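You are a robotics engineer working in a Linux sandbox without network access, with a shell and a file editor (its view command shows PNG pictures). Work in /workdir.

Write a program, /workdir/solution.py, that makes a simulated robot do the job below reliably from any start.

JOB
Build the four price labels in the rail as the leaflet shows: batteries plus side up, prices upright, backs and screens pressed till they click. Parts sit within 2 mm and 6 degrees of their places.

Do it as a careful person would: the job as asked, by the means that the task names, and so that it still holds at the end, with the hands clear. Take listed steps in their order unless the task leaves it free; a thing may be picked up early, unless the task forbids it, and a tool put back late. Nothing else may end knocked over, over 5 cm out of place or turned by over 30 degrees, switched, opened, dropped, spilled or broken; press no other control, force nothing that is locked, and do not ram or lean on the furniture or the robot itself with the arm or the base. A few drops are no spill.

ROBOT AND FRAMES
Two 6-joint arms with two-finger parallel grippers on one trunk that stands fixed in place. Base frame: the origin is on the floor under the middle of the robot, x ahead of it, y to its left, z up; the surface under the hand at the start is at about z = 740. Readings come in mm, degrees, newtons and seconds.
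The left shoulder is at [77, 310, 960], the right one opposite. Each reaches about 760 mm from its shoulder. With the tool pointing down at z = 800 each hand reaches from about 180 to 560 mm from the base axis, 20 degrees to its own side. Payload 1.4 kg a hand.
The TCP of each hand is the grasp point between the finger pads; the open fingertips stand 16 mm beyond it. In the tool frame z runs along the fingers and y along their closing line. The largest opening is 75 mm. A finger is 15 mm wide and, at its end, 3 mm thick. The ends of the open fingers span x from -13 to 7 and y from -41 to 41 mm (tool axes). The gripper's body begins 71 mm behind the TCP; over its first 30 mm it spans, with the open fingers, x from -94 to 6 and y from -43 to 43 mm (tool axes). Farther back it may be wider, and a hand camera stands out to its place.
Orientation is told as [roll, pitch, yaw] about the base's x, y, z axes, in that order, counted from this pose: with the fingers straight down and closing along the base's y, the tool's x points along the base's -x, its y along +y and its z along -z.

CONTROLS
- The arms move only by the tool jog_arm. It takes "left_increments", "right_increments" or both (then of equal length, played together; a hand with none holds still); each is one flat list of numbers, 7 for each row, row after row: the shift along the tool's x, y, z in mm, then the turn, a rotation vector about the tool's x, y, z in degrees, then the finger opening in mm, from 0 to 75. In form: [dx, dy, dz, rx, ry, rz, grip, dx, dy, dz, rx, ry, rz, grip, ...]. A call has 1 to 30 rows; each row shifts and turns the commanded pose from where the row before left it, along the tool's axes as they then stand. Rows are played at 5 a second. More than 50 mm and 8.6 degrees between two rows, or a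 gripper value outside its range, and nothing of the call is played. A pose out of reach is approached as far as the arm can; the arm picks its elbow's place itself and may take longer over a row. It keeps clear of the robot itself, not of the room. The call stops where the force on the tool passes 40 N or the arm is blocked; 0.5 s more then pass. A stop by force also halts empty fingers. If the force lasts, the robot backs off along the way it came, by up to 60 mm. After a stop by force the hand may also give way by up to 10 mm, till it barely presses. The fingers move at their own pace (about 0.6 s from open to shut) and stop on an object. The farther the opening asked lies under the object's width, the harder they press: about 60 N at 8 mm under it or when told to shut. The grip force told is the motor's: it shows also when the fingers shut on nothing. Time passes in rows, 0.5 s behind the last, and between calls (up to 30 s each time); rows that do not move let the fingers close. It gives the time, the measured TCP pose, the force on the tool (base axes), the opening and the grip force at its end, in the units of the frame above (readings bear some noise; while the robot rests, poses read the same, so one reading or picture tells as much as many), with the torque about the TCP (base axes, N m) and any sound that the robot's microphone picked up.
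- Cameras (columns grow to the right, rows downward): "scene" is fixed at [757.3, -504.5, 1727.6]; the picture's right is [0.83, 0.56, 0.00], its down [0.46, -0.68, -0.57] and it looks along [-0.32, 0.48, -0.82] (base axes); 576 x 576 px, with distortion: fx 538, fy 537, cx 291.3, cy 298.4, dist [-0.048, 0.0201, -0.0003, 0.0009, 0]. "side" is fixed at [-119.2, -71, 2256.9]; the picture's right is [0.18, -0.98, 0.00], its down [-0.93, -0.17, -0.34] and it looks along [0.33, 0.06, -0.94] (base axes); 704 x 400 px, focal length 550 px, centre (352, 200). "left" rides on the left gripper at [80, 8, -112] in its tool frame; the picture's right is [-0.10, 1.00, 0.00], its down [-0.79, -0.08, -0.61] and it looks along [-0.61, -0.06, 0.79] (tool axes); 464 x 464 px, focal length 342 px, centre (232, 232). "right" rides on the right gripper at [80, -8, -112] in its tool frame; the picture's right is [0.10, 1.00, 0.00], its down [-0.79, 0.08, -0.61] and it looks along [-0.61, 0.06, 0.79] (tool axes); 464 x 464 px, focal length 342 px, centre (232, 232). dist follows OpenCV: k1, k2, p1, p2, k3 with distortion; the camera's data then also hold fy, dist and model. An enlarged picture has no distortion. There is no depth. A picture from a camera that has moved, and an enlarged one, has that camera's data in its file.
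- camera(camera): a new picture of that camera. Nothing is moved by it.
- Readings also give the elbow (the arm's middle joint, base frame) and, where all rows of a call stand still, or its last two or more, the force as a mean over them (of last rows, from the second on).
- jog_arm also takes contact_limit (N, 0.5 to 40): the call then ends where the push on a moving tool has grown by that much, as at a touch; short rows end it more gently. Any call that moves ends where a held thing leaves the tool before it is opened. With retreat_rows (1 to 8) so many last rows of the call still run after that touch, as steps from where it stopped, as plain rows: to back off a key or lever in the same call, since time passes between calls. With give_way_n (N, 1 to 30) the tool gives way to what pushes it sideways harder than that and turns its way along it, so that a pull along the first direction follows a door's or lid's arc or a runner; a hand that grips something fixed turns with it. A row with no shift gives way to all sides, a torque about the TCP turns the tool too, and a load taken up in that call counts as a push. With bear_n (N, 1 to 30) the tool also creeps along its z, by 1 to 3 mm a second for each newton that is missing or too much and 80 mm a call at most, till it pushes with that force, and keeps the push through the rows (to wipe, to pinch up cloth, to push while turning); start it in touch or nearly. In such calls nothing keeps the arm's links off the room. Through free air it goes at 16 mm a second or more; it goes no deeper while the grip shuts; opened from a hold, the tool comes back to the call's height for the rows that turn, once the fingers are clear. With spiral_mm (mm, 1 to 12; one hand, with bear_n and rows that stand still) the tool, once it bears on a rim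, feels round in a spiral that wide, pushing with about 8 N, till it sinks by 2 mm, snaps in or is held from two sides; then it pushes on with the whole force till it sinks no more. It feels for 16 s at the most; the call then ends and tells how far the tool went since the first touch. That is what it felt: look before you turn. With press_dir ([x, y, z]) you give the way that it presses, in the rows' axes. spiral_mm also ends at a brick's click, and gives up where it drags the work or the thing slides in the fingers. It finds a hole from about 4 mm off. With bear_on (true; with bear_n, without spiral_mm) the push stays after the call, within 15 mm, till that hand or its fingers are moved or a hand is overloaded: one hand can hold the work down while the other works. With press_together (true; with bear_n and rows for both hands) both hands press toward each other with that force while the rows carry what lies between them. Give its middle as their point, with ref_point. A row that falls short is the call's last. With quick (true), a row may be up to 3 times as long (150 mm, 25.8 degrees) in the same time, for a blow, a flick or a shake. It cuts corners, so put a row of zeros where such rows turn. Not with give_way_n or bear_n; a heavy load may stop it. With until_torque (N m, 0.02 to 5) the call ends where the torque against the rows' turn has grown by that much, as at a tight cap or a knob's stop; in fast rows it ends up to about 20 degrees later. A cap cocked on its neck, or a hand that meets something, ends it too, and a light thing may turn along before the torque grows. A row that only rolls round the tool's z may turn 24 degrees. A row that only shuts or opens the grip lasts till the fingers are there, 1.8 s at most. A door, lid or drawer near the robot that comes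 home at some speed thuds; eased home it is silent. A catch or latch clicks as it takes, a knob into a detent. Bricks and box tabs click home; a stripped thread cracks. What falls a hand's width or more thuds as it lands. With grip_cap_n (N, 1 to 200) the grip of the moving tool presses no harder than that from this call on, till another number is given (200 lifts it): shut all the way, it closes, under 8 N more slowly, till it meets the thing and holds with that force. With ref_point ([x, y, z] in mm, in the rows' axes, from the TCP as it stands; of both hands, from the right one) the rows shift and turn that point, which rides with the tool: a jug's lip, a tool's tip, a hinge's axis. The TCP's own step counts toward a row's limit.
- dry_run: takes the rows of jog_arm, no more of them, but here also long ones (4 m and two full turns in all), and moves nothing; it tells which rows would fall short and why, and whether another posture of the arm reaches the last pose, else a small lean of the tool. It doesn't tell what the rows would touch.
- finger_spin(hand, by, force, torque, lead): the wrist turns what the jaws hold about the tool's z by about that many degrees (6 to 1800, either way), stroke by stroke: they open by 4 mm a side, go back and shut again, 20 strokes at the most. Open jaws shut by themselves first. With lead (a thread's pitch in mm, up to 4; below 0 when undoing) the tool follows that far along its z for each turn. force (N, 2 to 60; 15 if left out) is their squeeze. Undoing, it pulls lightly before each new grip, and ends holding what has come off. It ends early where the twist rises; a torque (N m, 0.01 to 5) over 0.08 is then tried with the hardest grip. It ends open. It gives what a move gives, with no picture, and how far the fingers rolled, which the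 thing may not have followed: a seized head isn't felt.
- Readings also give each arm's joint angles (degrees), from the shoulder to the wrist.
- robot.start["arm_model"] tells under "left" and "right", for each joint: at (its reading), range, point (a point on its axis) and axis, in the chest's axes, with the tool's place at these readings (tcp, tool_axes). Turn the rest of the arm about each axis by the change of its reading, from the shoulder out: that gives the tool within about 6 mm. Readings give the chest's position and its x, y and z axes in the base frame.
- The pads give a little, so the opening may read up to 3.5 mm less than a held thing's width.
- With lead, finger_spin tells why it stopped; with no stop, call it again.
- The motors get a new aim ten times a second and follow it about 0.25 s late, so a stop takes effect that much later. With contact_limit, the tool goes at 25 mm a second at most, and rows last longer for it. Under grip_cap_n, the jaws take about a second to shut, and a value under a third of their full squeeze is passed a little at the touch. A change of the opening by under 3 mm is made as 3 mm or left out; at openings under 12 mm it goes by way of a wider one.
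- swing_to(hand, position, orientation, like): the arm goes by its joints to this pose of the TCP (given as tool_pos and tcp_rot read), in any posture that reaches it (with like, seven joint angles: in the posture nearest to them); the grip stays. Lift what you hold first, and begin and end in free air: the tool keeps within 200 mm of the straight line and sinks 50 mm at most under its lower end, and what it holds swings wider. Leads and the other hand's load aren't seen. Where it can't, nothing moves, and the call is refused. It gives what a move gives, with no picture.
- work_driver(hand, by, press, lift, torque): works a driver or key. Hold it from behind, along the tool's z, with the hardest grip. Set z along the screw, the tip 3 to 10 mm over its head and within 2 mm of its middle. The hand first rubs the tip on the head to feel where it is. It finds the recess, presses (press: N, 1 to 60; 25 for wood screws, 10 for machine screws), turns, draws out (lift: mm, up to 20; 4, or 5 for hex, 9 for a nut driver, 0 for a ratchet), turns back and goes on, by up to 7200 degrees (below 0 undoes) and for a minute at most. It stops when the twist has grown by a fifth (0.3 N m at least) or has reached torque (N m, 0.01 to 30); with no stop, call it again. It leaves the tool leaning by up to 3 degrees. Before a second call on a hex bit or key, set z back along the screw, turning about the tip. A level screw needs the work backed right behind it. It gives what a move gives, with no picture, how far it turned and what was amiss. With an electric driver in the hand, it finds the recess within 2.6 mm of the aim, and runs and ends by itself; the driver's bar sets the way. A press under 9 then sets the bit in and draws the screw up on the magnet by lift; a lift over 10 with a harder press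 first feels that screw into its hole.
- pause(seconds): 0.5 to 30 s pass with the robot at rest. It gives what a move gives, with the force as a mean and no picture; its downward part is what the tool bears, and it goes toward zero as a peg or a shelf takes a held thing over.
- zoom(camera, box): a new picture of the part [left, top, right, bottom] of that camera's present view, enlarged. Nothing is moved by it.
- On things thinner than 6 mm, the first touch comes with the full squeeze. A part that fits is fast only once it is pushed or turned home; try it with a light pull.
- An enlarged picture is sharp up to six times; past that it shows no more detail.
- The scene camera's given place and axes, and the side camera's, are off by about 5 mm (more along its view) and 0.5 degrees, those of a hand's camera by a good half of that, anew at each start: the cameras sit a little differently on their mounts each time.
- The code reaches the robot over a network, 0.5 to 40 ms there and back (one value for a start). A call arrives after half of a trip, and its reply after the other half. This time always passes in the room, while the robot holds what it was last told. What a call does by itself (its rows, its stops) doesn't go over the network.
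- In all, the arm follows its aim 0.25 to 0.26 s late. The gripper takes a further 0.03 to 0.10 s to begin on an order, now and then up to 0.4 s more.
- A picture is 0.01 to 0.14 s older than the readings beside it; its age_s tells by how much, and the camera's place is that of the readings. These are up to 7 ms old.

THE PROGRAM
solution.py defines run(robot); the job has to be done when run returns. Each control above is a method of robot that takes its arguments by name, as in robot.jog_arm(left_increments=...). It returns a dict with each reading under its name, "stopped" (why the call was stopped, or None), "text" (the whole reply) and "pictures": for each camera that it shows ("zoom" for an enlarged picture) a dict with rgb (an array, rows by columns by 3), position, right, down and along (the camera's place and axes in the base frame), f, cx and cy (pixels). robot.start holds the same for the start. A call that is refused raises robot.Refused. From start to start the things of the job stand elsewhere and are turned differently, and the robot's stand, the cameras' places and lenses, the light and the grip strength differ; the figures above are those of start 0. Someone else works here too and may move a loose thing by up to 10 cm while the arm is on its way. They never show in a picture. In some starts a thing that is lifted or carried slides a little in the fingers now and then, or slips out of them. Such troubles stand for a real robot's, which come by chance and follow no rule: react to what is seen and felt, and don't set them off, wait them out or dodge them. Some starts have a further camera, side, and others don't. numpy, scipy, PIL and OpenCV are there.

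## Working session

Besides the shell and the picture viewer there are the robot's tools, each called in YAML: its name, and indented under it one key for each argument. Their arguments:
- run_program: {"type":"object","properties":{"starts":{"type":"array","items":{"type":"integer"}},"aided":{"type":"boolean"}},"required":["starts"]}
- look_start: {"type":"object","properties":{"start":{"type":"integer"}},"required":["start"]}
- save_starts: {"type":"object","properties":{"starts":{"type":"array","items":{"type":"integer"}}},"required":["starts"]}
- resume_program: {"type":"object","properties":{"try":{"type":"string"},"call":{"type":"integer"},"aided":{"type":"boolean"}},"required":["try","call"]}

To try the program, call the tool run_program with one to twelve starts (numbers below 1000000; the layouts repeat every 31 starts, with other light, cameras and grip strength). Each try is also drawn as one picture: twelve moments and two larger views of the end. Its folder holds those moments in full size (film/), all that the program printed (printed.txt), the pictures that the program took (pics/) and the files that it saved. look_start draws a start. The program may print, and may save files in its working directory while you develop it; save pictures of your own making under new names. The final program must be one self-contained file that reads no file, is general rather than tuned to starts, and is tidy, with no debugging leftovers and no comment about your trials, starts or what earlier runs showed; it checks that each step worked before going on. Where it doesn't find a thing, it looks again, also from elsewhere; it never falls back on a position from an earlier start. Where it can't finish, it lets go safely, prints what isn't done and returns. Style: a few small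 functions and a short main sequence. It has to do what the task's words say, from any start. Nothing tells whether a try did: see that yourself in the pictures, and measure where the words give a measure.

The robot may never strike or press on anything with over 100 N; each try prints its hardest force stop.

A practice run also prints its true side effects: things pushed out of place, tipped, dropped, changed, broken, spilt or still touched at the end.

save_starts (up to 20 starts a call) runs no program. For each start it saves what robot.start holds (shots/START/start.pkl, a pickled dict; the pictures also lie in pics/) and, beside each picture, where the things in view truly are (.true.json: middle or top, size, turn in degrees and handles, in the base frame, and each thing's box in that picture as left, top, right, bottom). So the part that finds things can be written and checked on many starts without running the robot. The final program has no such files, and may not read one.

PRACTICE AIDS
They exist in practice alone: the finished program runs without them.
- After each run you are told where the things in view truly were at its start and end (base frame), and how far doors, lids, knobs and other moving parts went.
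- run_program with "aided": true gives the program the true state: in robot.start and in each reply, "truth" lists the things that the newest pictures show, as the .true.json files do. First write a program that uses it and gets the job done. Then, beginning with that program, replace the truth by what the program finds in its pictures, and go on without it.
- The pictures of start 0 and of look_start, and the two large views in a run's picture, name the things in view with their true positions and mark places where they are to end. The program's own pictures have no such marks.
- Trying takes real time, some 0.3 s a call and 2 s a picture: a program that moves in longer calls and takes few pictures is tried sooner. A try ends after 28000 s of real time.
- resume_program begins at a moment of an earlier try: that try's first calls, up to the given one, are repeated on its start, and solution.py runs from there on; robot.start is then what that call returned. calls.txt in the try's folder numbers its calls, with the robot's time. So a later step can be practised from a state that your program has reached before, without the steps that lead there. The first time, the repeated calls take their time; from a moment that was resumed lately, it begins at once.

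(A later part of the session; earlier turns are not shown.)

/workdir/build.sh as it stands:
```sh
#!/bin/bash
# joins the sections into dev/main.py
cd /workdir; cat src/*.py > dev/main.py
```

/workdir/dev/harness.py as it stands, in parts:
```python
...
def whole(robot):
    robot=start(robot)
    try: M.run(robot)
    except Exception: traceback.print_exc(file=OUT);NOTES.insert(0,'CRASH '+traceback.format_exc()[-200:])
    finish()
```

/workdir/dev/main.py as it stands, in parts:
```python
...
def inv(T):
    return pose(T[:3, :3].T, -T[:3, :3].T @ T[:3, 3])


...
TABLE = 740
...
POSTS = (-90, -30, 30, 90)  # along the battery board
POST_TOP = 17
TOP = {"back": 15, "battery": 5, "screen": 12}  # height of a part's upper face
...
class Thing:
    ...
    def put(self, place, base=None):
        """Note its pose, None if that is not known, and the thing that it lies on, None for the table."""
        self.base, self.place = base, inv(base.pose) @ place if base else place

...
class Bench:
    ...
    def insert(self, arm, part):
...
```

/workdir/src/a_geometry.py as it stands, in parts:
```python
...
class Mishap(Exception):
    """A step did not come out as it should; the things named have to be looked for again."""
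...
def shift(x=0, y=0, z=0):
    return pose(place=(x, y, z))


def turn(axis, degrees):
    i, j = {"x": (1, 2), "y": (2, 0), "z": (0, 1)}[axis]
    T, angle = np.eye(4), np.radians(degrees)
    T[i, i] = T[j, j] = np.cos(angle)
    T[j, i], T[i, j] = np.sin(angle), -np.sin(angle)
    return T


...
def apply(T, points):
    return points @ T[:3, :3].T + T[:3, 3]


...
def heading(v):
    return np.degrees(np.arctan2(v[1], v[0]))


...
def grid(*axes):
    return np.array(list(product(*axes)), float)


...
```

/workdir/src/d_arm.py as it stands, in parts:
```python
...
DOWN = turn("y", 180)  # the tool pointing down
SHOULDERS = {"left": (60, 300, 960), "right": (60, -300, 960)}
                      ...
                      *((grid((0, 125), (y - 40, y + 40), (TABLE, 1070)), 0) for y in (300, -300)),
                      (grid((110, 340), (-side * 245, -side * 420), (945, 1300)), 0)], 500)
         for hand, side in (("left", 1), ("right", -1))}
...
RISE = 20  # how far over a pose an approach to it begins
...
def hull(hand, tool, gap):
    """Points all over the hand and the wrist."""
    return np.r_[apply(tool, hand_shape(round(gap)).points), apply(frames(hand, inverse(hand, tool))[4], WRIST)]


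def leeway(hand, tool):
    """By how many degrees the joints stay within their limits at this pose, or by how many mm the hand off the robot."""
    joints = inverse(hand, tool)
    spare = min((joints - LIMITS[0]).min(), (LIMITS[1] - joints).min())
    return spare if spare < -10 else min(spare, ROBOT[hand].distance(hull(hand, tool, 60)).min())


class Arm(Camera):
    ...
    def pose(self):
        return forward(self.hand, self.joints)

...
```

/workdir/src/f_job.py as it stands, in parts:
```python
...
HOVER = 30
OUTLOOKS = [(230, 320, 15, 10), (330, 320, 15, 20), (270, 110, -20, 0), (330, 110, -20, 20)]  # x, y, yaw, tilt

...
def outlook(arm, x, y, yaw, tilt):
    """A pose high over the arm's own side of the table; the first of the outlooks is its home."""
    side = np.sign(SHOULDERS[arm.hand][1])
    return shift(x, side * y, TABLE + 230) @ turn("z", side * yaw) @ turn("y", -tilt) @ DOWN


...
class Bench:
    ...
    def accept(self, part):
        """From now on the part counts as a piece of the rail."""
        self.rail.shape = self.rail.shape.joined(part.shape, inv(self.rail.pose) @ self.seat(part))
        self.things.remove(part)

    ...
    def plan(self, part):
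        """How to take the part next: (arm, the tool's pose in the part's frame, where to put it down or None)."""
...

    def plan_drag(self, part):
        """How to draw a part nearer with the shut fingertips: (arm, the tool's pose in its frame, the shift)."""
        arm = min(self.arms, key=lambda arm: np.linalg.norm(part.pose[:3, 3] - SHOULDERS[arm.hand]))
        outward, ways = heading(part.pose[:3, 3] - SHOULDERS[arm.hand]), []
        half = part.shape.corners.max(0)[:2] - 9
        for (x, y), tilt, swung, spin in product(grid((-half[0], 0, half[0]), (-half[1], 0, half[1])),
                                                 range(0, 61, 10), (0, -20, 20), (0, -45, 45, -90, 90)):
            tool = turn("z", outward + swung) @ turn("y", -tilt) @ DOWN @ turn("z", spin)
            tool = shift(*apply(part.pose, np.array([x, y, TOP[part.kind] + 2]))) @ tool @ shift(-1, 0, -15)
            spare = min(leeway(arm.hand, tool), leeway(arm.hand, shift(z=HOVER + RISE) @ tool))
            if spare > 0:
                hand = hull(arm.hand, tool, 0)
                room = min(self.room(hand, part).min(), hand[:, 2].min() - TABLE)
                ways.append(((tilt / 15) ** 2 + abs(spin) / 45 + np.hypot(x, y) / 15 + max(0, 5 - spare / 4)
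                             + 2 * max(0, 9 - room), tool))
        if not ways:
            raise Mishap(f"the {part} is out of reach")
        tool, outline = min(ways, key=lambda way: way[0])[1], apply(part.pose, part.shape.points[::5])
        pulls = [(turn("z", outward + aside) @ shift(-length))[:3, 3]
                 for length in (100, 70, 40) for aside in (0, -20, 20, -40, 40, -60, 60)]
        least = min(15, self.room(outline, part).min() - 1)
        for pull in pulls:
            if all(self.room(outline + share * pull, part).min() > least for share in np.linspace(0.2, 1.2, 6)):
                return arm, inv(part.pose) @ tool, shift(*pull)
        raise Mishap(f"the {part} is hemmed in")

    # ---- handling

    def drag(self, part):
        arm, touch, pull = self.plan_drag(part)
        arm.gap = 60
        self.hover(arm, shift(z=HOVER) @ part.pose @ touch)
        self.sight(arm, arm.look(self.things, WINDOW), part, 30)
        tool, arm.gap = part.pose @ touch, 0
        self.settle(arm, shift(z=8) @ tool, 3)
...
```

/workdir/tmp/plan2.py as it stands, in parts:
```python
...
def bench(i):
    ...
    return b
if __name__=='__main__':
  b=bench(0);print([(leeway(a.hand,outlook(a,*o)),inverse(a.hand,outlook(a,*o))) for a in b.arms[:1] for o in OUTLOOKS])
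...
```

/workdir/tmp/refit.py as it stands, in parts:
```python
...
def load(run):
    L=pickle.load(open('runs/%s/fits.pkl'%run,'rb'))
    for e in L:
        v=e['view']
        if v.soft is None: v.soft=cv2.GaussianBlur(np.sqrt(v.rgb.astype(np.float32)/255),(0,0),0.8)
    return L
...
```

```bash
cd /workdir; grep -h -i -E "slip|left the|no longer|dropped|thud" runs/*/log.txt runs/*/printed.txt | cut -c1-260 | sort | uniq | head -20; grep -l -i -E "slip|left the|no longer|dropped|thud" runs/*/*.txt; head -5 runs/024_start8/calls.txt; sed -n 1,200p runs/024_start8/log.txt | cut -c1-210 | sed -n 22,75p
```

```text
1 1.4 s swing_to
2 1.4 s zoom
3 3.1 s swing_to
4 3.1 s zoom
5 3.6 s camera
[25 43] sight rail 0.68 [ 2.4 31.6 1.3 0. -0. 1.4]
[26 46] am [ 0.1 -0.4 0.1 0.1 0. -0.1]
[27 46] held 0.75 [ 2.2 0.1 24.5 -0.4 0.3 0.1] over seat [-0.4 -0.4 10.4 0. 0.4 0.1] true [-2.2 1.7 9. 0. 1. ]
[27 46] sight rail 0.66 [ 1.4 0. 0.3 0. -0. 0.1]
[28 49] am [ 0.7 -0.5 1. 0.2 0. -0.1]
[29 49] held 0.77 [ 2.1 0.1 24.7 -0.5 0.1 -0. ] over seat [-0.6 -0.6 8.8 -0. -0.1 0.2] true [-1.1 0.7 8. 0. 1. ]
[29 49] sight rail 0.67 [-0. 0. 0. 0. -0. 0.]
[30 51] push 3 off [-0.1 0.6 -4.4 -0.4 0.7 0.4] F [1.0, -0.5, 9.6]
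[31 55] reply stopped in row 1 (left hand): it sank and bears again, or is held from two sides; the commanded pose is now the measured one ['the left tool went since the first touch: [-1.4, -0.1, -6.1]', 'heard
[31 55] felt True F [1.5, -0.9, 1.4]
[35 58] sight rail 0.67 [-0.7 0.6 0. 0. 0. 0. ]
[35 58] inspect True snapped True 0.77 [ 0.1 0. -0. 0. 0. -0.3] true [-0.2 1.8 0. -1. 0. ]
[35 58] PLAN white label's back [717. 445. 740. 133.4] true [([724.0, 447.0, 751.0], 134.0, 0)] None
[35 58] drag left [38.1 20.1 30. ] [10.2 72.4 45.4 32.1 -1.1 88.1] [-97.7 -21.5 0. ]
[37 65] am [ 0.1 -0.3 0.5 0.2 0.1 0.2]
[38 65] sight white label's back 0.73 [-22.5 -24.5 -1. -0.3 0.4 2. ]
[39 69] am [ 0.9 -9.5 -0.3 -1. -0.2 -0.2]
[40 71] am [ 2.7 -44.7 22. 4.3 0.5 0.1]
[41 74] am [ 0.4 -12.2 -2.2 -0.1 -0.1 0.2]
[42 75] push 4 off [ 0.2 -15.9 -2.3 0.7 0. 0.6] F [-4.8, -1.3, 5.6]
[44 80] reply stopped in row 4 (left hand): the arm was blocked; the commanded pose is now the measured one ['stops so far: 1']
[44 80] !! Trying again: the left arm stopped in row 4 (left hand): the arm was blocked; the commanded pose is now the measured one.
[45 82] reply ['stops so far: 1']
[46 83] reply ['stops so far: 1']
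[47 83] reply ['stops so far: 1']
[47 83] PLAN white label's back [747.9 445.5 740. 135.4] true [([724.0, 447.0, 751.0], 134.0, 0)] None
[47 83] drag left [41.2 20.6 28.5] [ 18.8 74. 48.3 17.9 4.4 -84.7] [-97.8 -20.7 0. ]
[48 91] reply ['stops so far: 1']
[49 91] reply ['stops so far: 1']
[50 94] reply ['stops so far: 1']
[50 94] am [-0.1 -8.1 -6.3 0.4 -0.1 0.3]
[51 96] reply ['stops so far: 1']
[51 96] am [-0.1 -2.2 -1.3 0. -0.1 -0.2]
[52 96] sight white label's back 0.76 [-4. -0.7 0.7 0.4 0.4 -0. ]
[53 99] reply ['stops so far: 1']
[53 99] am [-0.1 3.2 0. -0.5 0.3 0. ]
[54 102] reply ['stops so far: 1']
[54 102] am [-1.3 0.7 0.8 -0.2 -0.1 0. ]
[55 103] reply ['stops so far: 1']
[55 103] push 4 off [-1. -4.2 -2.1 0.7 -0.5 0.2] F [-0.5, 0.8, 7.4]
[56 106] reply ['stops so far: 1']
[57 108] reply ['stops so far: 1']
[57 108] scan scene ["white label's back"]
[59 108] found white label's back 0.72 [623.5 416.8 741.9 134.5] true [([630.0, 419.0, 751.0], 134.0, 0)]
[59 108] PLAN white label's back [623.5 416.8 740. -45.5] true [([630.0, 419.0, 751.0], 134.0, 0)] ('left', 'tilt 40', None)
[60 117] reply ['stops so far: 1']
[61 119] reply ['stops so far: 1']
[61 119] am [-4.2 1.3 -1.4 -0.3 -0.3 0.3]
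[62 122] reply ['stops so far: 1']
[62 122] am [-1.4 -0.2 0.4 0.1 -0.1 0.1]
[63 122] sight white label's back 0.74 [20.1 19.3 -1.7 -1.5 0.8 1.2]
[64 126] reply ['stops so far: 1']
[64 126] am [ 34.8 -20.3 23.8 2.7 2. -2.4]
[65 128] reply ['stops so far: 1']
```

```bash
cd /workdir; python - <<'E'
import re
p='src/f_job.py';s=open(p).read()
a=s.index('    def plan_drag(self, part):');b=s.index('    # ---- handling')
s=s[:a]+'''    def touches(self, arm, part):
        """The tool's poses with the shut fingertips on top of a part, the handiest first."""
        outward, found = heading(part.pose[:3, 3] - SHOULDERS[arm.hand]), []
        half = part.shape.corners.max(0)[:2] - 11
        for (x, y), tilt, swung, spin in product(grid((-half[0], 0, half[0]), (-half[1], 0, half[1])),
                                                 range(-30, 61, 10), (0, -20, 20), (0, -45, 45, -90, 90)):
            tool = turn("z", outward + swung) @ turn("y", -tilt) @ DOWN @ turn("z", spin)
            tool = shift(*apply(part.pose, np.array([x, y, TOP[part.kind] + 2]))) @ tool @ shift(-1, 0, -15)
            spare = min(leeway(arm.hand, tool), leeway(arm.hand, shift(z=HOVER + RISE) @ tool))
            if spare > 0:
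                hand = hull(arm.hand, tool, 0)
                room = min(self.room(hand, part).min(), hand[:, 2].min() - TABLE)
                found.append(((tilt / 15) ** 2 + abs(spin) / 45 + np.hypot(x, y) / 8 + max(0, 5 - spare / 4)
                              + 2 * max(0, 9 - room), tool))
        return [tool for _, tool in sorted(found, key=lambda item: item[0])]

    def plan_drag(self, part):
        """How to slide a part to where it is easier to take: (arm, the tool's pose in its frame, the shift)."""
        arm = min(self.arms, key=lambda arm: np.linalg.norm(part.pose[:3, 3] - SHOULDERS[arm.hand]))
        way = np.array([350, np.clip(part.pose[1, 3], -300, 300), TABLE]) - part.pose[:3, 3]
        pulls = [turn("z", a)[:3, 0] * length for length in (140, 100, 70, 40) for a in range(0, 360, 10)]
        outline = apply(part.pose, part.shape.points[::5])
        least = min(15, self.room(outline, part).min() - 1)
        pulls = [pull for pull in sorted(pulls, key=lambda pull: np.linalg.norm(way - pull))[:70]
                 if all(self.room(outline + share * pull, part).min() > least for share in np.linspace(0.1, 1.2, 8))]
        for pull, tool in product(pulls, self.touches(arm, part)[:3]):
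            if all(leeway(arm.hand, T) > 0 and self.room(hull(arm.hand, T, 0), part).min() > 4
                   for T in (shift(*share * pull) @ tool for share in (0.25, 0.5, 0.75, 1))):
                return arm, inv(part.pose) @ tool, shift(*pull)
        raise Mishap(f"the {part} is out of reach")

'''+s[b:]
s=s.replace("OUTLOOKS = [(230, 320, 15, 10), (330, 320, 15, 20)","OUTLOOKS = [(255, 320, 15, 10), (330, 320, 15, 20)")
open(p,'w').write(s)
p='src/d_arm.py';s=open(p).read()
s=s.replace("(grid((110, 340), (-side * 245, -side * 420), (945, 1300)), 0)","(grid((110, 365), (-side * 245, -side * 420), (945, 1300)), 0)")
open(p,'w').write(s)
E
./build.sh; cat > tmp/plan3.py <<'E'
import sys;sys.path[:0]=['dev','tmp']
from plan2 import *
def sim(i):
    b=bench(i);out=[]
    posts = sorted((b.board.pose @ shift(x, 0, POST_TOP) for x in POSTS), key=lambda T: (inv(b.rail.pose) @ T)[0, 3])
    for bat,post in zip([p for p in b.parts if p.kind=='battery'],posts): bat.put(post,b.board)
    for p in b.parts:
        s=''
        for k in range(5):
            a,g,spot=b.plan(p)
            if a is None:
                try: a,t,pull=b.plan_drag(p)
                except Mishap as m: s+='FAIL ';break
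                T=p.pose@t;s+='D(%.0f,%.0f|%.0f,%.0f t%.0f)'%(*t[:2,3],*pull[:2,3],np.degrees(np.arccos(-T[2,2])));p.put(pull@p.pose);continue
            s+=a.hand[0]+'%.0f'%np.degrees(np.arccos(-g[2,2]))
            if spot is None: break
            p.put(spot);s+='>'
        else: s+='LOOP'
        out.append(s);b.accept(p)
    return ' '.join(out)
if __name__=='__main__':
    b=bench(0);print([round(leeway(a.hand,outlook(a,*o))) for a in b.arms[:1] for o in OUTLOOKS])
    for i in map(int,sys.argv[1:]):
        t0=time.time();print(i,sim(i),'%.0fs'%(time.time()-t0),flush=True)
E
(python tmp/plan3.py $(seq 0 2 30) > tmp/o0.txt 2>&1 &  python tmp/plan3.py $(seq 1 2 29) > tmp/o1.txt 2>&1; wait); cat tmp/o0.txt tmp/o1.txt
```

```text
[8, 28, 8, 28]
0 l20 l30 l0 l0 r0 l0 l0 l0 r20>r0 r10 D(2,6|140,0 t20)r30 r0>l0 10s
2 l0 l0 l0 l20 l0 l0 r20 r0 r0>l0 l0 r0>l0 r0 7s
4 l20 l0 l0 l10 r20 r30 l20 l0 r40>r0 r0 r0>l0 r20 9s
6 l10 l30 D(-1,6|138,-24 t20)l0 l10 r0 r20 l10 l0 r0 r0 D(-2,-7|-140,0 t30)r20 r0>l0 10s
8 l0 D(6,19|-132,-48 t40)l30 l10 l20 l10 l20 l30 r30 r10>l0 r10>l0 l10 r0>r10 18s
10 D(1,-4|-121,70 t20)l0 l0 l20 l0>r0 l10 r0 r0 r0 r0>r0 r0 r0 r0 10s
12 l0 l0 l10 l20 l0 l10 l20 r10 l10 r20 r10 r10 4s
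14 l30 l10 l10>r0 l10>r0 l30 r20 r0 r0 r20 r30 r10 r10 11s
16 l20 l10 l0 D(1,-7|-132,-48 t30)l0 l40 l30 l20 l0 r0 r10 r0>l0 D(9,0|-140,0 t40)r10>l0 18s
18 l0 l20 l0>r0 r0 r30>l0 r20 r20 r0 r10>l0 r0>l20 r0 D(-8,6|-138,24 t40)r20>r0 26s
20 l0 l0 D(-4,-5|-138,-24 t30)l0 l20 l0 l20 r20 r0 l10 r0>l0 r10>l0 r0>r0 11s
22 l0 l0 l10 l30 l0 l0 l0 r20 r0>l0 r0>l0 l10 D(6,5|-140,0 t30)r10 10s
24 l10>r0 l40 l20 l10 r0 r20 r20 r30 r0 D(-43,11|-138,24 t40)r30 r10 r20 11s
26 l0 l10 l30 l0>r0 l30 r30 r10 r0 r0>l0 r0 r10 r0 11s
28 l10 l0 l0 l20 l0 l10 l20 r20 r10>l0 r10>l0 r10>l0 r0 7s
30 l0 l10 l0>r0 r10 l10 r0 r0 r0 r20 r30>r0 r0 r20 10s
[8, 28, 8, 28]
1 l0 l10 l30 l0>r0 l10 l30 r20 r0 l20 r0>r10 r0 r30>r0 8s
3 l20 l20 l20>r0 l0>r0 l30 l30 r30 r30 l0 r10>r20 r0 r0 29s
5 l10 l30 r0 l0>r0 l30 r30 r20 r10 r30 r10 r10 D(5,8|-121,70 t40)r0 23s
7 l0 l0 l10>l10 r0 l0 l0 l20 r30 r0>l0 r40 r10 r10 8s
9 l0 l10 l40 l0>r0 l0 r20 r20 r10 r20>l0 r0>l0 r0 r0 13s
11 l0 l0 l20 l0 l0 l0 l0 l20 l0 r0>l0 r0>l0 r10>l10 9s
13 l0 l0 l10 l10>r0 l0 l0 l20 r20 D(-3,-6|-140,0 t30)r0>l0 r20 r10>r0 r0 11s
15 l0 l20 l0>r0 r10 l20 l30 r20 r10 r0>l0 r20 r0 r30 8s
17 l10 l30 l30>r0 l20>r0 l30 r30 r20 r0 r20>l10 r10 r20 r0 22s
19 l0 r0 l30 l0>r0 l0 l20 r10 r0 r30>l0 r0 r0 r0 10s
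21 l0 l0 l20 l0>r0 l0 l0 r20 r0 r0>l0 r30 r0>r0 r30>r0 10s
23 l0 l0 l40 r10 l0 l0 l20 l30 r0>l0 r10>l0 r0 r30 11s
25 D(-0,4|-107,-90 t20)l0 l10 l30 D(5,20|-138,-24 t40)l0>r0 l30 l40 r30 r30 r0>l0 r20 r20 r0 42s
27 l20 l0 l30 l0 r0 r0 l0 l0 r0 D(-1,3|140,0 t10)r0 r40>l0 r30 13s
29 D(-2,7|-138,24 t30)l0 l10 l0>r0 r0 l10 l30 l30 r30 r0>l0 r0>l10 r10 r40 32s
```

```bash
cd /workdir; cat > dev/solution_dev.py <<'E'
import sys; sys.path.insert(0,'/workdir/dev')
import harness
def run(robot):
    harness.whole(robot)
E
cp dev/solution_dev.py solution.py
```

```text
(no output)
```

run_program:
  starts: [0,24,5,8]
  aided: true

```text
start 0: the program ran to its end; ended at 242 s after 126 calls; force stops 0; side effects: none; picture: runs/027_start0/film.png
truly, at the start (base frame, mm): label rail middle [418.0, 57.0, 751.0], turned 87.0 degrees; coin battery middle [527.0, 159.0, 759.0], turned -96.0 degrees; coin battery middle [520.0, 99.0, 759.0], turned -96.0 degrees; coin battery middle [514.0, 39.0, 759.0], turned -96.0 degrees; coin battery middle [508.0, -20.0, 759.0], turned -96.0 degrees; green label back middle [339.0, 515.0, 751.0], turned 3.0 degrees; green label screen middle [590.0, -199.0, 746.0], turned -173.0 degrees; white label back middle [596.0, 484.0, 751.0], turned -120.0 degrees; white label screen middle [331.0, -222.0, 746.0], turned 10.0 degrees; red label back middle [261.0, 327.0, 751.0], turned 90.0 degrees; red label screen middle [197.0, -284.0, 746.0], turned -62.0 degrees; yellow label back middle [498.0, 431.0, 751.0], turned 129.0 degrees; yellow label screen middle [450.0, -437.0, 746.0], turned 150.0 degrees; battery board middle [517.0, 69.0, 748.0], turned -96.0 degrees; leaflet middle [686.0, 74.0, 873.0], turned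 -91.0 degrees
truly, at the end (base frame, mm): label rail middle [418.0, 57.0, 751.0], turned 88.0 degrees; coin battery middle [527.0, 159.0, 759.0], turned -96.0 degrees; coin battery middle [520.0, 99.0, 759.0], turned -96.0 degrees; coin battery middle [514.0, 39.0, 759.0], turned -96.0 degrees; coin battery middle [508.0, -20.0, 759.0], turned -96.0 degrees; green label back middle [411.0, -93.0, 767.0], turned -93.0 degrees; green label screen middle [590.0, -199.0, 746.0], turned -173.0 degrees; white label back middle [416.0, 11.0, 767.0], turned 88.0 degrees; white label screen middle [331.0, -222.0, 746.0], turned 10.0 degrees; red label back middle [420.0, 109.0, 768.0], turned -93.0 degrees; red label screen middle [197.0, -284.0, 746.0], turned -62.0 degrees; yellow label back middle [498.0, 431.0, 751.0], turned 129.0 degrees; yellow label screen middle [450.0, -437.0, 746.0], turned 150.0 degrees; battery board middle [517.0, 69.0, 748.0], turned -96.0 degrees; end cap middle [393.0, -657.0, 754.0], turned 0.0 degrees
53:press; 78:left arm fell short.; 86:red back is not where it was expected.; 125:Stopping: red back is not found. Not built in: red back, yellow back,  | 53 pictures, 237 s

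start 24: the program ran to its end; ended at 156 s after 90 calls; force stops 0; side effects: none; picture: runs/027_start24/film.png
truly, at the start (base frame, mm): label rail middle [451.0, -102.0, 751.0], turned 98.0 degrees; coin battery middle [559.0, -17.0, 759.0], turned -87.0 degrees; coin battery middle [562.0, -77.0, 759.0], turned -87.0 degrees; coin battery middle [565.0, -137.0, 759.0], turned -87.0 degrees; coin battery middle [568.0, -197.0, 759.0], turned -87.0 degrees; green label back middle [534.0, 376.0, 751.0], turned -164.0 degrees; green label screen middle [258.0, -234.0, 746.0], turned 67.0 degrees; white label back middle [665.0, 223.0, 751.0], turned 15.0 degrees; white label screen middle [758.0, -382.0, 746.0], turned -2.0 degrees; red label back middle [374.0, 205.0, 751.0], turned -43.0 degrees; red label screen middle [440.0, -395.0, 746.0], turned -164.0 degrees; yellow label back middle [544.0, 194.0, 751.0], turned -158.0 degrees; yellow label screen middle [501.0, -528.0, 746.0], turned 29.0 degrees; battery board middle [563.0, -107.0, 748.0], turned -87.0 degrees
truly, at the end (base frame, mm): label rail middle [451.0, -102.0, 751.0], turned 98.0 degrees; coin battery middle [559.0, -17.0, 759.0], turned -87.0 degrees; coin battery middle [562.0, -77.0, 759.0], turned -87.0 degrees; coin battery middle [565.0, -137.0, 759.0], turned -87.0 degrees; coin battery middle [568.0, -197.0, 759.0], turned -87.0 degrees; green label back middle [471.0, -251.0, 768.0], turned -83.0 degrees; green label screen middle [258.0, -234.0, 746.0], turned 67.0 degrees; white label back middle [665.0, 223.0, 751.0], turned 15.0 degrees; white label screen middle [758.0, -382.0, 746.0], turned -2.0 degrees; red label back middle [374.0, 205.0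, 751.0], turned -43.0 degrees; red label screen middle [440.0, -395.0, 746.0], turned -164.0 degrees; yellow label back middle [544.0, 194.0, 751.0], turned -158.0 degrees; yellow label screen middle [501.0, -528.0, 746.0], turned 29.0 degrees; battery board middle [563.0, -107.0, 748.0], turned -87.0 degrees
41:right arm fell short.; 49:green back is not where it was expected.; 89:Stopping: green back is not found. Not built in: green back, white bac | 47 pictures, 161 s

start 5: the program ran to its end; ended at 140 s after 61 calls; force stops 1, the hardest at 40 N; side effects: none; picture: runs/027_start5/film.png
truly, at the start (base frame, mm): label rail middle [471.0, -108.0, 751.0], turned -90.0 degrees; coin battery middle [565.0, 12.0, 759.0], turned -87.0 degrees; coin battery middle [568.0, -48.0, 759.0], turned -87.0 degrees; coin battery middle [570.0, -108.0, 759.0], turned -87.0 degrees; coin battery middle [573.0, -168.0, 759.0], turned -87.0 degrees; green label back middle [558.0, 204.0, 751.0], turned 171.0 degrees; green label screen middle [578.0, -288.0, 746.0], turned -121.0 degrees; white label back middle [456.0, 298.0, 751.0], turned 72.0 degrees; white label screen middle [338.0, -355.0, 746.0], turned 134.0 degrees; red label back middle [328.0, -93.0, 751.0], turned -97.0 degrees; red label screen middle [329.0, -483.0, 746.0], turned -33.0 degrees; yellow label back middle [448.0, 181.0, 751.0], turned -145.0 degrees; yellow label screen middle [682.0, -490.0, 746.0], turned 100.0 degrees; battery board middle [569.0, -78.0, 748.0], turned -87.0 degrees
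truly, at the end (base frame, mm): label rail middle [471.0, -108.0, 751.0], turned -90.0 degrees; coin battery middle [565.0, 12.0, 759.0], turned -87.0 degrees; coin battery middle [568.0, -48.0, 759.0], turned -87.0 degrees; coin battery middle [570.0, -108.0, 759.0], turned -87.0 degrees; coin battery middle [573.0, -168.0, 759.0], turned -87.0 degrees; green label back middle [471.0, 42.0, 767.0], turned 90.0 degrees; green label screen middle [578.0, -288.0, 746.0], turned -121.0 degrees; white label back middle [328.0, 45.0, 751.0], turned -88.0 degrees; white label screen middle [338.0, -355.0, 746.0], turned 134.0 degrees; red label back middle [328.0, -93.0, 751.0], turned -97.0 degrees; red label screen middle [329.0, -483.0, 746.0], turned -33.0 degrees; yellow label back middle [448.0, 181.0, 751.0], turned -145.0 degrees; yellow label screen middle [682.0, -490.0, 746.0], turned 100.0 degrees
37:press; 57:rail is not where it was expected.; 60:Stopping: left arm stopped in row 1 (left hand): force on tool passed  | 21 pictures, 146 s

start 8: the program ran to its end; ended at 366 s after 192 calls; force stops 0; side effects: none; picture: runs/027_start8/film.png
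truly, at the start (base frame, mm): label rail middle [469.0, 97.0, 751.0], turned -92.0 degrees; coin battery middle [569.0, 178.0, 759.0], turned -87.0 degrees; coin battery middle [572.0, 118.0, 759.0], turned -87.0 degrees; coin battery middle [575.0, 58.0, 759.0], turned -87.0 degrees; coin battery middle [579.0, -2.0, 759.0], turned -87.0 degrees; green label back middle [479.0, 392.0, 751.0], turned 34.0 degrees; green label screen middle [549.0, -215.0, 746.0], turned -156.0 degrees; white label back middle [724.0, 447.0, 751.0], turned 134.0 degrees; white label screen middle [257.0, -321.0, 746.0], turned -4.0 degrees; red label back middle [438.0, 504.0, 751.0], turned 106.0 degrees; red label screen middle [338.0, 39.0, 746.0], turned -70.0 degrees; yellow label back middle [370.0, 324.0, 751.0], turned 94.0 degrees; yellow label screen middle [432.0, -238.0, 746.0], turned 59.0 degrees; battery board middle [574.0, 88.0, 748.0], turned -87.0 degrees; leaflet middle [736.0, 109.0, 873.0], turned -97.0 degrees
truly, at the end (base frame, mm): label rail middle [469.0, 97.0, 751.0], turned -92.0 degrees; coin battery middle [581.0, 186.0, 742.0], turned -26.0 degrees; coin battery middle [555.0, 115.0, 759.0], turned -81.0 degrees; coin battery middle [564.0, 56.0, 759.0], turned -80.0 degrees; coin battery middle [574.0, -3.0, 759.0], turned -80.0 degrees; green label back middle [476.0, 247.0, 767.0], turned -93.0 degrees; green label screen middle [549.0, -215.0, 746.0], turned -156.0 degrees; white label back middle [471.0, 143.0, 767.0], turned 87.0 degrees; white label screen middle [257.0, -321.0, 746.0], turned -4.0 degrees; red label back middle [467.0, 45.0, 767.0], turned -93.0 degrees; red label screen middle [338.0, 39.0, 746.0], turned -70.0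 degrees; yellow label back middle [463.0, -47.0, 767.0], turned 87.0 degrees; yellow label screen middle [432.0, -238.0, 746.0], turned 59.0 degrees; end cap middle [443.0, -607.0, 754.0], turned 0.0 degrees
18:green back is not where it was expected.; 23:left arm can't reach so far.; 41:press; 50:drag; 64:left arm can't reach so far.; 141:board is not where it was expected.; 150:fingers missed green battery.; 191:Stopping: green battery is not found. Not built in: green battery, whi | 73 pictures, 337 s
```

```bash
cd /workdir; show(){ awk -v a=$2 -v b=$3 '{n=substr($1,2)+0; if(n>=a&&n<=b) print}' runs/$1/log.txt | grep -v "reply \['stops so far" | cut -c1-${4:-200}; }; declare -f show > tmp/show.sh; echo S0; show 027_start0 66 90; echo S24; show 027_start24 28 52; echo S5; show 027_start5 46 62 260
```

```text
S0
[66 151] am [ 0.6 0.7 -0.8 0.1 0.1 0.2]
[67 151] sight red label's back 0.84 [ 2.8 -6. -2.2 -0.6 0.2 1. ] zero [ 2.1 0.3 -0.5 1.1 2.4 -0.4]
[68 154] am [-0.8 1.6 0.3 0. 0.1 -0.1]
[69 155] grip 43.0
[72 167] am [-1.9 -0.5 2. -0. 0.1 0. ]
[73 167] held 0.77 [ 3.1 0.1 23.6 0.7 0. 180. ] over seat [-1.4 0.4 19.7 -0. -0.5 0. ] true [ -4.1 2.7 18. 179. 2. ]
[73 167] sight rail 0.73 [ 2.3 -3.2 0. 0. 0. 0.5] zero [ 1.7 0.2 -0.3 1.1 2.4 -0.4]
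[74 170] am [-1. 0.1 0.3 -0.1 -0.2 0. ]
[75 170] held 0.76 [ 3.2 0.1 23.5 0.7 0. 180. ] over seat [-0.9 -0.1 9.8 -0. 0.2 -0. ] true [ -1. -0.2 9. 179. 1. ]
[75 170] sight rail 0.72 [-0.1 -0. -0.1 0. 0. 0. ] zero [ 1.6 0.2 -0.3 1.1 2.4 -0.4]
[76 173] push 3 off [-0.4 0. -4.4 -0.2 0.2 0.2] F [-2.2, 1.5, 8.0]
[77 190] reply ['the left tool went since the first touch: [-0.5, -0.1, 0.1]']
[77 190] felt False F [-2.3, 0.3, 10.4]
[78 191] reply ["left hand out of reach, approached as far as the arm can: row 1 (row 1: the arm can't take that pose from this posture; short by 0.0 mm and 3.0 degrees)"]
[78 191] !! Trying again: the left arm fell short.
[81 198] push 3 off [ 0.5 -1.8 4. 0.1 -0.1 -0.4] F [1.5, 1.0, 4.7]
[83 200] PLAN red label's back [310. 120. 740. 120.] true [([420.0, 109.0, 768.0], -93.0, 0)] ('left', 'tilt 10', None)
[85 205] am [-0.6 -0.7 -1.1 0.1 0. 0.1]
[86 205] !! Trying again: the red label's back is not where it was expected.
[86 205] scan scene ["red label's back"]
[87 205] scan side ["red label's back"]
[89 212] scan scene ["red label's back"]
[90 212] scan side ["red label's back"]
S24
[30 64] am [ 0.1 0.2 -0.5 0. 0. 0.2]
[31 64] sight green label's back 0.79 [16.5 10.1 1.1 0.4 -0.6 2.5] zero [ 0.5 -0.7 1.7 -0.1 -0.2 -0.4]
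[32 67] am [ 0.2 1.1 1.9 0.2 -0.3 -0. ]
[33 69] grip 43.2
[35 77] am [-0.1 1.7 -1. -0. -0.3 -0.1]
[36 77] held 0.79 [ 2.3 -0. 21.9 0.1 0.2 -0.3] over seat [ 0.5 1.7 22.9 -0.1 -0.1 0.3] true [ -5.4 -6.4 25. 178. 0. ]
[36 77] sight rail 0.74 [ 6.3 13.3 -2.8 0. -0. 1.5] zero [-0.6 -0.6 0.7 0.6 -0.2 0.6]
[37 80] am [ 0.2 0.3 -0.5 -0.2 -0.1 0. ]
[38 80] held 0.74 [ 2.5 0.1 21.6 0.1 0.4 -0.2] over seat [-0.4 0.5 10.7 0.2 0.1 -0.1] true [ -0.3 0.9 10. 179. 0. ]
[38 80] sight rail 0.71 [-0.1 0.2 0.5 0. -0. -0. ] zero [-0.6 -0.5 0.7 0.6 -0.2 0.6]
[39 82] push 3 off [-0.8 -0.8 -4.1 0.1 -0.3 0.5] F [1.0, -0.3, 9.9]
[40 99] reply ['the right tool went since the first touch: [-0.3, 0.4, -2.8]']
[40 99] felt False F [-6.5, -0.7, 11.0]
[41 101] reply ["right hand out of reach, approached as far as the arm can: row 1 (row 1: the arm can't take that pose from this posture; short by 0.0 mm and 3.0 degrees)"]
[41 101] !! Trying again: the right arm fell short.
[44 111] push 3 off [-0.4 0.6 2.6 -0.1 -0. 0.2] F [3.1, 0.5, 6.7]
[46 113] PLAN green label's back [ 330. -120. 740. 150.] true [([471.0, -251.0, 768.0], -83.0, 0)] ('right', 'tilt 0', None)
[48 117] am [-1.8 0.7 -0.1 0.1 -0.3 0.1]
[49 117] !! Trying again: the green label's back is not where it was expected.
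[49 117] scan scene ["green label's back"]
[50 117] scan side ["green label's back"]
S5
[47 94] sight rail 0.52>0.53 [ 0.3 0.3 0.7 0. -0. 0.1] zero [ 2.1 0.5 0.9 3. 2.9 -0.8]
[47 94] inspect True snapped True 0.72 [-0.5 -0.4 0.2 0. -0.1 -0.2] true [ 0. 0. 0. -180. 0.]
[47 94] PLAN white label's back [444.8 297.3 740. 72.2] true [([456.0, 298.0, 751.0], 72.0, 0)] ('left', 'tilt 30', None)
[50 108] am [-0.8 -0.6 -2.4 0.2 0.6 -0.2]
[51 108] sight white label's back 0.69 [-1.1 15.1 -4.9 3.5 0.3 -3.1] zero [ 2.1 -0.1 0.3 1.2 3.2 -1.9]
[52 111] am [ 0.3 0.4 1.1 -0.1 0.2 -0.1]
[53 112] grip 42.8
[56 122] am [ 0.5 -0.6 1.2 0.1 0.3 -0.2]
[57 122] held 0.65 [10.3 -0. 23. -0. 30.4 0. ] over seat [-0.7 -0.6 20.7 -0.1 0.7 0.1] true [-11. -17. 9. -1. 5.]
[57 122] !! Trying again: the rail is not where it was expected.
[59 133] push 3 off [-8.7 0.8 -4.1 -0.8 -1. 0.9] F [-2.1, 1.4, 9.8]
[60 134] reply stopped in row 1 (left hand): the force on the tool passed its limit at 40 N (the readings are from after the stop); the commanded []
[60 134] !! Stopping: the left arm stopped in row 1 (left hand): the force on the tool passed its limit at 40 N (the readings are from after the stop); the commanded pose is now the measured one. Not built in: white label's back, red label's back, yellow label
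```

```bash
cd /workdir; source tmp/show.sh; echo S8; show 027_start8 14 26; show 027_start8 56 66;  show 027_start8 134 152
```

```text
S8
[14 3] found white label's back 0.71 [717. 445. 741.3 133.6] true [([724.0, 447.0, 751.0], 134.0, 0)]
[15 3] found white label's screen 0.97 [ 253.6 -320.5 740.8 -3.6] true [([257.0, -321.0, 746.0], -4.0, 0)]
[15 3] PLAN green label's back [473.5 390.2 740. 34. ] true [([479.0, 392.0, 751.0], 34.0, 0)] ('left', 'tilt 0', None)
[17 26] am [ 0.2 -0.3 1.3 0.2 0.2 0.2]
[18 26] !! Trying again: the green label's back is not where it was expected.
[18 26] scan scene ["green label's back"]
[20 26] found green label's back 0.75 [561.1 367.3 741.2 32.5] true [([567.0, 369.0, 751.0], 33.0, 0)]
[20 26] PLAN green label's back [561.1 367.3 740. 32.5] true [([567.0, 369.0, 751.0], 33.0, 0)] ('left', 'tilt 10', None)
[22 34] am [ 0.9 1.1 1.7 -0.2 0.2 0.1]
[23 34] sight green label's back 0.72 [ 1.5 -5.3 -4. 2.5 4.1 1.8] zero [ 0.6 -0.7 0.5 -4.2 0.5 -0.2]
[23 34] !! Trying again: the left arm can't reach so far.
[23 34] PLAN green label's back [586.7 369.9 741. 34.9] true [([567.0, 369.0, 751.0], 33.0, 0)] ('left', 'tilt 20', None)
[25 39] am [-0.3 -0.2 -1.1 0. -0.2 -0.2]
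[26 39] sight green label's back 0.74 [-0.7 -0.2 -0.5 0.2 -0.4 0.3] zero [ 0.7 -0.6 0.4 -4.2 0.8 -0.3]
[56 118] am [-0.2 2.3 0.4 -0.2 0.1 -0.1]
[57 119] push 4 off [ 0.7 1.6 -0.5 -0.2 -0.3 0.2] F [-8.7, -0.8, 8.3]
[59 125] scan scene ["white label's back"]
[61 125] found white label's back 0.69 [602.5 405.3 741.8 134. ] true [([608.0, 407.0, 751.0], 134.0, 0)]
[61 125] PLAN white label's back [602.5 405.3 740. -46. ] true [([608.0, 407.0, 751.0], 134.0, 0)] ('left', 'tilt 30', None)
[63 135] am [-2.9 0.6 -0.9 -0.4 0. 0.4]
[64 135] sight white label's back 0.73 [12.8 18. 1.5 -1. -0.7 -0.2] zero [ 1.1 -3.3 5.5 -6. 1.7 5.2]
[64 135] !! Trying again: the left arm can't reach so far.
[64 135] PLAN white label's back [621.5 409.1 740. -48.1] true [([608.0, 407.0, 751.0], 134.0, 0)] ('left', 'tilt 40', None)
[66 141] am [-0.7 0.6 0.6 -0.1 -0.2 0.2]
[136 296] sight rail 0.63 [-0. -0. 3.1 0. 0. 0.1] zero [-1.6 3.1 -4.6 6.3 1.9 1.8]
[136 296] inspect True snapped True 0.72 [ 0.3 -0.2 0.3 -0. 0.2 -0.1] true [ 0.1 -1. 0. 179. 0. ]
[136 296] PLAN green label's battery [564. 180.1 757. 93.2] true [([569.0, 178.0, 759.0], -87.0, 0), ([572.0, 118.0, 759.0], -87.0, 0), ([575.0, 58.0, 759.0], -87.0, 0), ([579.0, -2.0, 759.0], -87.0, 
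[139 309] am [ 0.1 1.1 3.5 -0.1 -0.1 -0.1]
[140 312] am [-0.4 0.2 1.9 -0.1 -0.3 -0.1]
[141 312] !! Trying again: the board is not where it was expected.
[141 312] scan scene ['board']
[143 312] found board 0.72 [568.9 90.1 738.6 93.2] true [([574.0, 88.0, 748.0], -87.0, 0)]
[143 312] PLAN green label's battery [563.9 179.9 757. 93.2] true [([569.0, 178.0, 759.0], -87.0, 0), ([572.0, 118.0, 759.0], -87.0, 0), ([575.0, 58.0, 759.0], -87.0, 0), ([579.0, -2.0, 759.0], -87.0,
[145 317] am [ 1.1 0.2 -1.3 0.1 0.1 0. ]
[146 317] sight board 0.34>0.54 [ -0.6 -22.2 15.8 -0. 0. -0. ] zero [ 1.2 -4.1 8.4 -9.4 2. 6.2]
[146 317] on base green label's battery 0.54 [ 2.5 0. -0. 0. -0. 0. ]
[147 321] am [ 0.2 -3.6 -2.9 0.7 0.2 0.2]
[148 324] am [ 1.1 -3.1 1.1 1. 0.6 0.3]
[149 326] am [-3.7 10.6 9.8 -2.7 -0.5 -0.6]
[150 328] grip 16.6
[150 328] !! Trying again: the fingers missed the green label's battery.
[152 330] scan scene []
```

```bash
cd /workdir; ls -la tmp/*.py tmp/*.pkl dev | awk '{print $5,$8,$9}' | tr '\n' ';'; echo; cat dev/ba.py | head -50; head -40 tmp/an3.py; cat tmp/rel.py | head -30
```

```text
760 13:50 tmp/an1.py;1006 14:10 tmp/an2.py;701 14:12 tmp/an3.py;2132 15:32 tmp/blob.py;1150 15:32 tmp/col.py;1330 15:28 tmp/cov.py;1648 15:28 tmp/cov2.py;12551 15:47 tmp/f_job_old.py;1012 14:01 tmp/fit1.py;1342 14:02 tmp/fit2.py;1101 14:09 tmp/fit3.py;2701 14:17 tmp/fit4.py;1971 14:26 tmp/fit5.py;926 16:10 tmp/hullpic.py;833 13:39 tmp/lay.py;1812 13:43 tmp/lay2.py;909 15:34 tmp/leaf.py;682 15:35 tmp/leaf2.py;212 14:06 tmp/ls9.py;254 14:29 tmp/m9.py;659 13:42 tmp/mont.py;1356 14:57 tmp/ov.py;906 14:43 tmp/plan1.py;1346 16:11 tmp/plan2.py;1112 16:17 tmp/plan3.py;554 16:09 tmp/probe.py;1571 16:10 tmp/probe2.py;899 16:14 tmp/probe3.py;2878 14:03 tmp/railba.pkl;16870074 14:01 tmp/railfits.pkl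;1719 14:20 tmp/reach.py;1743 15:42 tmp/rec.py;1502 14:23 tmp/rect.py;879 16:11 tmp/refit.py;1053 14:20 tmp/rel.py;1818 15:11 tmp/res1.py;411 16:01 tmp/st.py;1065 14:29 tmp/t1.py;625 14:33 tmp/t2.py;654 15:33 tmp/tops.py;634 15:31 tmp/vis.py;982 15:36 tmp/wide.py;  ;  ;  ;4096 16:21 .;4096 14:29 ..;4096 16:22 __pycache__;2160 14:02 ba.py;1901 14:26 geo.py;5953 16:11 harness.py;1909 13:48 kin.py;52289 16:17 main.py;3121 14:03 rig.py;102 16:21 solution_dev.py;6252 14:02 vis.py;655 13:58 viz.py;
from geo import *
def groups(files,tags=None):
    import pickle
    G=[]
    for f in files:
        prev=None
        for e in pickle.load(open(f,'rb')):
            if e['kind']!='pic': prev=None;continue
            if tags and e['tag'] not in tags: continue
            if prev is None: G.append([]);prev=1
            G[-1].append(e)
    return G
def bundle(build,g,free,data,reaches,step=2.0,sig=0.6):
    """data: list of dict(views, T, others)"""
    g=dict(g)
    for r in reaches:
        sh=Shape(build(g),step);alt=[]
        for k in free:
            a=Shape(build({**g,k:g[k]+1e-3}),step,sh.counts);assert a.P.shape==sh.P.shape,k;alt.append(a)
        n=len(free)+6*len(data);rows=[];offs=[];ws=[];pxs=[]
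        for i,d in enumerate(data):
            T=d['T']
            for v in d['views']:
                X,ok=seen(v,sh,T,d['others'])
                if ok.sum()<5: continue
                eye=apply(inv(T),v.T[:3,3]);W=apply(T,X[ok])
                px=max(1.3,r*v.f/np.median(np.linalg.norm(W-v.T[:3,3],axis=1)))
                u,nn,off,w=match(v,W,sh.t[ok]@T[:3,:3].T,px)
                J=np.zeros((len(u),n))
                for j,a in enumerate(alt):
                    a.hides=lambda X,*p,**k: np.zeros(len(X),bool)
                    J[:,j]=np.clip(((v.px(apply(T,a.outline(eye)[0][ok]))-u)*nn).sum(1)/1e-3,-30,30)
                for j,e in enumerate(np.eye(6)*1e-4): J[:,len(free)+6*i+j]=((v.px(apply(T@twist(e),X[ok]))-u)*nn).sum(1)/1e-4
                rows.append(J);offs.append(off);ws.append(w*(v.f/342)**0.5);pxs.append(np.full(len(u),px))
        J=np.vstack(rows);off=np.concatenate(offs);w=np.concatenate(ws);px=np.concatenate(pxs);dx=np.zeros(n)
        P=np.diag(np.r_[np.full(len(free),20.),np.tile([.1,.1,.1,1e3,1e3,1e3],len(data))])
        for _ in range(4):
            k=w/(1+((off-J@dx)/(sig*px))**2)**2
            dx=np.linalg.solve(J.T*k@J+P,J.T@(k*off))
        for j,k in enumerate(free): g[k]+=dx[j]
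        for i,d in enumerate(data): d['T']=d['T']@twist(dx[len(free)+6*i:][:6])
        print(r,'%.3f'%(w*np.exp(-0.5*((off-J@dx)/0.8)**2)).mean(),{k:round(float(g[k]),2) for k in free})
    return g
import sys,glob,pickle;sys.path.insert(0,'/workdir/dev')
from rig import *
L=pickle.load(open('runs/011_start2/log.pkl','rb'));h='right'
E=[];Tq=[];D=[]
for e in L:
    if e['tag']!='press': continue
    q=ik(h,e['T']);qc=ik(h,e['cmd']);r=e['r'];w=np.r_[np.array(r[h+'_contact_force'])/1000,r[h+'_wrist_torque']]
    D.append(np.degrees(q-q_read(h,r[h+'_joint angles'])))
    if w[2]>0.006: E.append(qc-q);Tq.append(jac(h,q).T@w)
E=np.array(E);Tq=np.array(Tq)
print(np.mean(D,0),np.std(D,0))
for j in range(6):
    A=np.c_[E[:,j],np.ones(len(E))];c=np.linalg.lstsq(A,Tq[:,j],rcond=None)[0];res=Tq[:,j]-A@c
    print(j,'%6.1f %5.2f(%.2f)'%(c[0],c[1],res.std()),np.degrees([E[:,j].min(),E[:,j].max()]))
import sys;sys.path.insert(0,'/workdir/dev');sys.path.insert(0,'tmp')
from geo import *
from lay2 import things
np.set_printoptions(precision=0,suppress=True,linewidth=200)
def P(t): return pose(rot('z',np.radians(t['yaw'])),t['centre'])
def rim(t):
    a,b=t['size'][:2];u=np.linspace(-.5,.5,int(a/2));v=np.linspace(-.5,.5,int(b/2))
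    return apply(P(t),np.r_[block(u*a,span(b),[0]),block(span(a),v*b,[0])])[:,:2]
for i in range(31):
    T=things(i);D={t['name']:t for t in T};r=D['label rail'];b=D['battery board'];lf=D.get('leaflet')
    gap=lambda a,b:np.linalg.norm(rim(a)[:,None]-rim(b),axis=2).min()
    parts=[t for t in T if 'back' in t['name'] or 'screen' in t['name']]
    print(i,'rail',r['centre'][:2],r['yaw'],'board',b['centre'][:2],b['yaw'],'leaf',lf and (lf['centre'][:2],lf['yaw']),'gaps: rb %d'%gap(r,b),'bl %d'%(gap(b,lf) if lf else -1),'pp %d'%min(gap(a,c) for a in parts for c in parts if a is not c),'pr %d'%min(gap(a,r) for a in parts),'pb %d'%min(gap(a,b) for a in parts),'pl %d'%(min(gap(a,lf) for a in parts) if lf else -1))
```

```bash
cd /workdir; ls runs/027_start8/pics | head -8; cat runs/027_start8/pics/018_zoom.json 2>/dev/null | head -30; ls runs/022_start36; cat tmp/refit.py; python - <<'E'
import pickle,sys
sys.path[:0]=['dev']
import main
L=pickle.load(open('runs/022_start36/fits.pkl','rb'));print(len(L),L[5].keys())
E
```

```text
000_left.json
000_left.png
000_right.json
000_right.png
000_scene.json
000_scene.png
000_side.json
000_side.png
calls.txt
film
film.png
fits.pkl
pics
printed.txt
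solution.py
survey.pkl
import sys,pickle,time;sys.path[:0]=['dev','tmp']
from harness import *
def load(run):
    L=pickle.load(open('runs/%s/fits.pkl'%run,'rb'))
    for e in L:
        v=e['view']
        if v.soft is None: v.soft=cv2.GaussianBlur(np.sqrt(v.rgb.astype(np.float32)/255),(0,0),0.8)
    return L
def use(e): v=e['view'];v.camera=e['cam'];v.blockers=e['blockers'];return v
if __name__=='__main__':
  for run,ns in(('024_start5',(19,24,29,34)),('024_start0',(45,47,49,53,56))):
    for e in load(run):
        if e['n'] in ns and (run=='024_start5' or len(e['shape'].points)>3000):
            v=use(e);P,m=fit(v,e['shape'],e['guess'],*e['args'],**e['kw']);t0=time.time();Q,k=refit(v,e['shape'],P,e['args'][2])
            print(e['n'],'%.2f'%e['match'],untwist(inv(e['guess'])@e['place']),'%.2f'%m,untwist(inv(e['guess'])@P),'%.2f'%k,untwist(inv(e['guess'])@Q),'%.1fs'%(time.time()-t0))
6 dict_keys(['n', 'view', 'cam', 'blockers', 'shape', 'guess', 'args', 'kw', 'place', 'match'])
```

```bash
cd /workdir; ls runs/027_start8/pics | sed -n 9,20p; f=$(ls runs/027_start8/pics/*.json | sed -n 20p); echo $f; cat $f | tr -d ' \n' | cut -c1-700; echo; sed -n 15,22p runs/027_start8/calls.txt; du -sh runs; df -h . | tail -1
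```

```text
002_zoom.json
002_zoom.png
004_zoom.json
004_zoom.png
005_scene.json
005_scene.png
006_zoom.json
006_zoom.png
008_zoom.json
008_zoom.png
009_zoom.json
009_zoom.png
runs/027_start8/pics/022_zoom.json
{"position":[615.5,-561.1,1651.5],"right":[0.9535,0.3013,0.0],"down":[0.2294,-0.7261,-0.6482],"along":[-0.1953,0.6181,-0.7615],"f":3497.4,"cx":-338.6,"cy":572.4,"age_s":0.066}

15 20.2 s zoom
16 24.0 s jog_arm
17 26.1 s jog_arm
18 26.1 s zoom
19 28.9 s camera
20 29.0 s zoom
21 32.0 s jog_arm
22 34.1 s jog_arm
1.7G	runs
/dev/vda        252G  3.3G   78G   5% /
```

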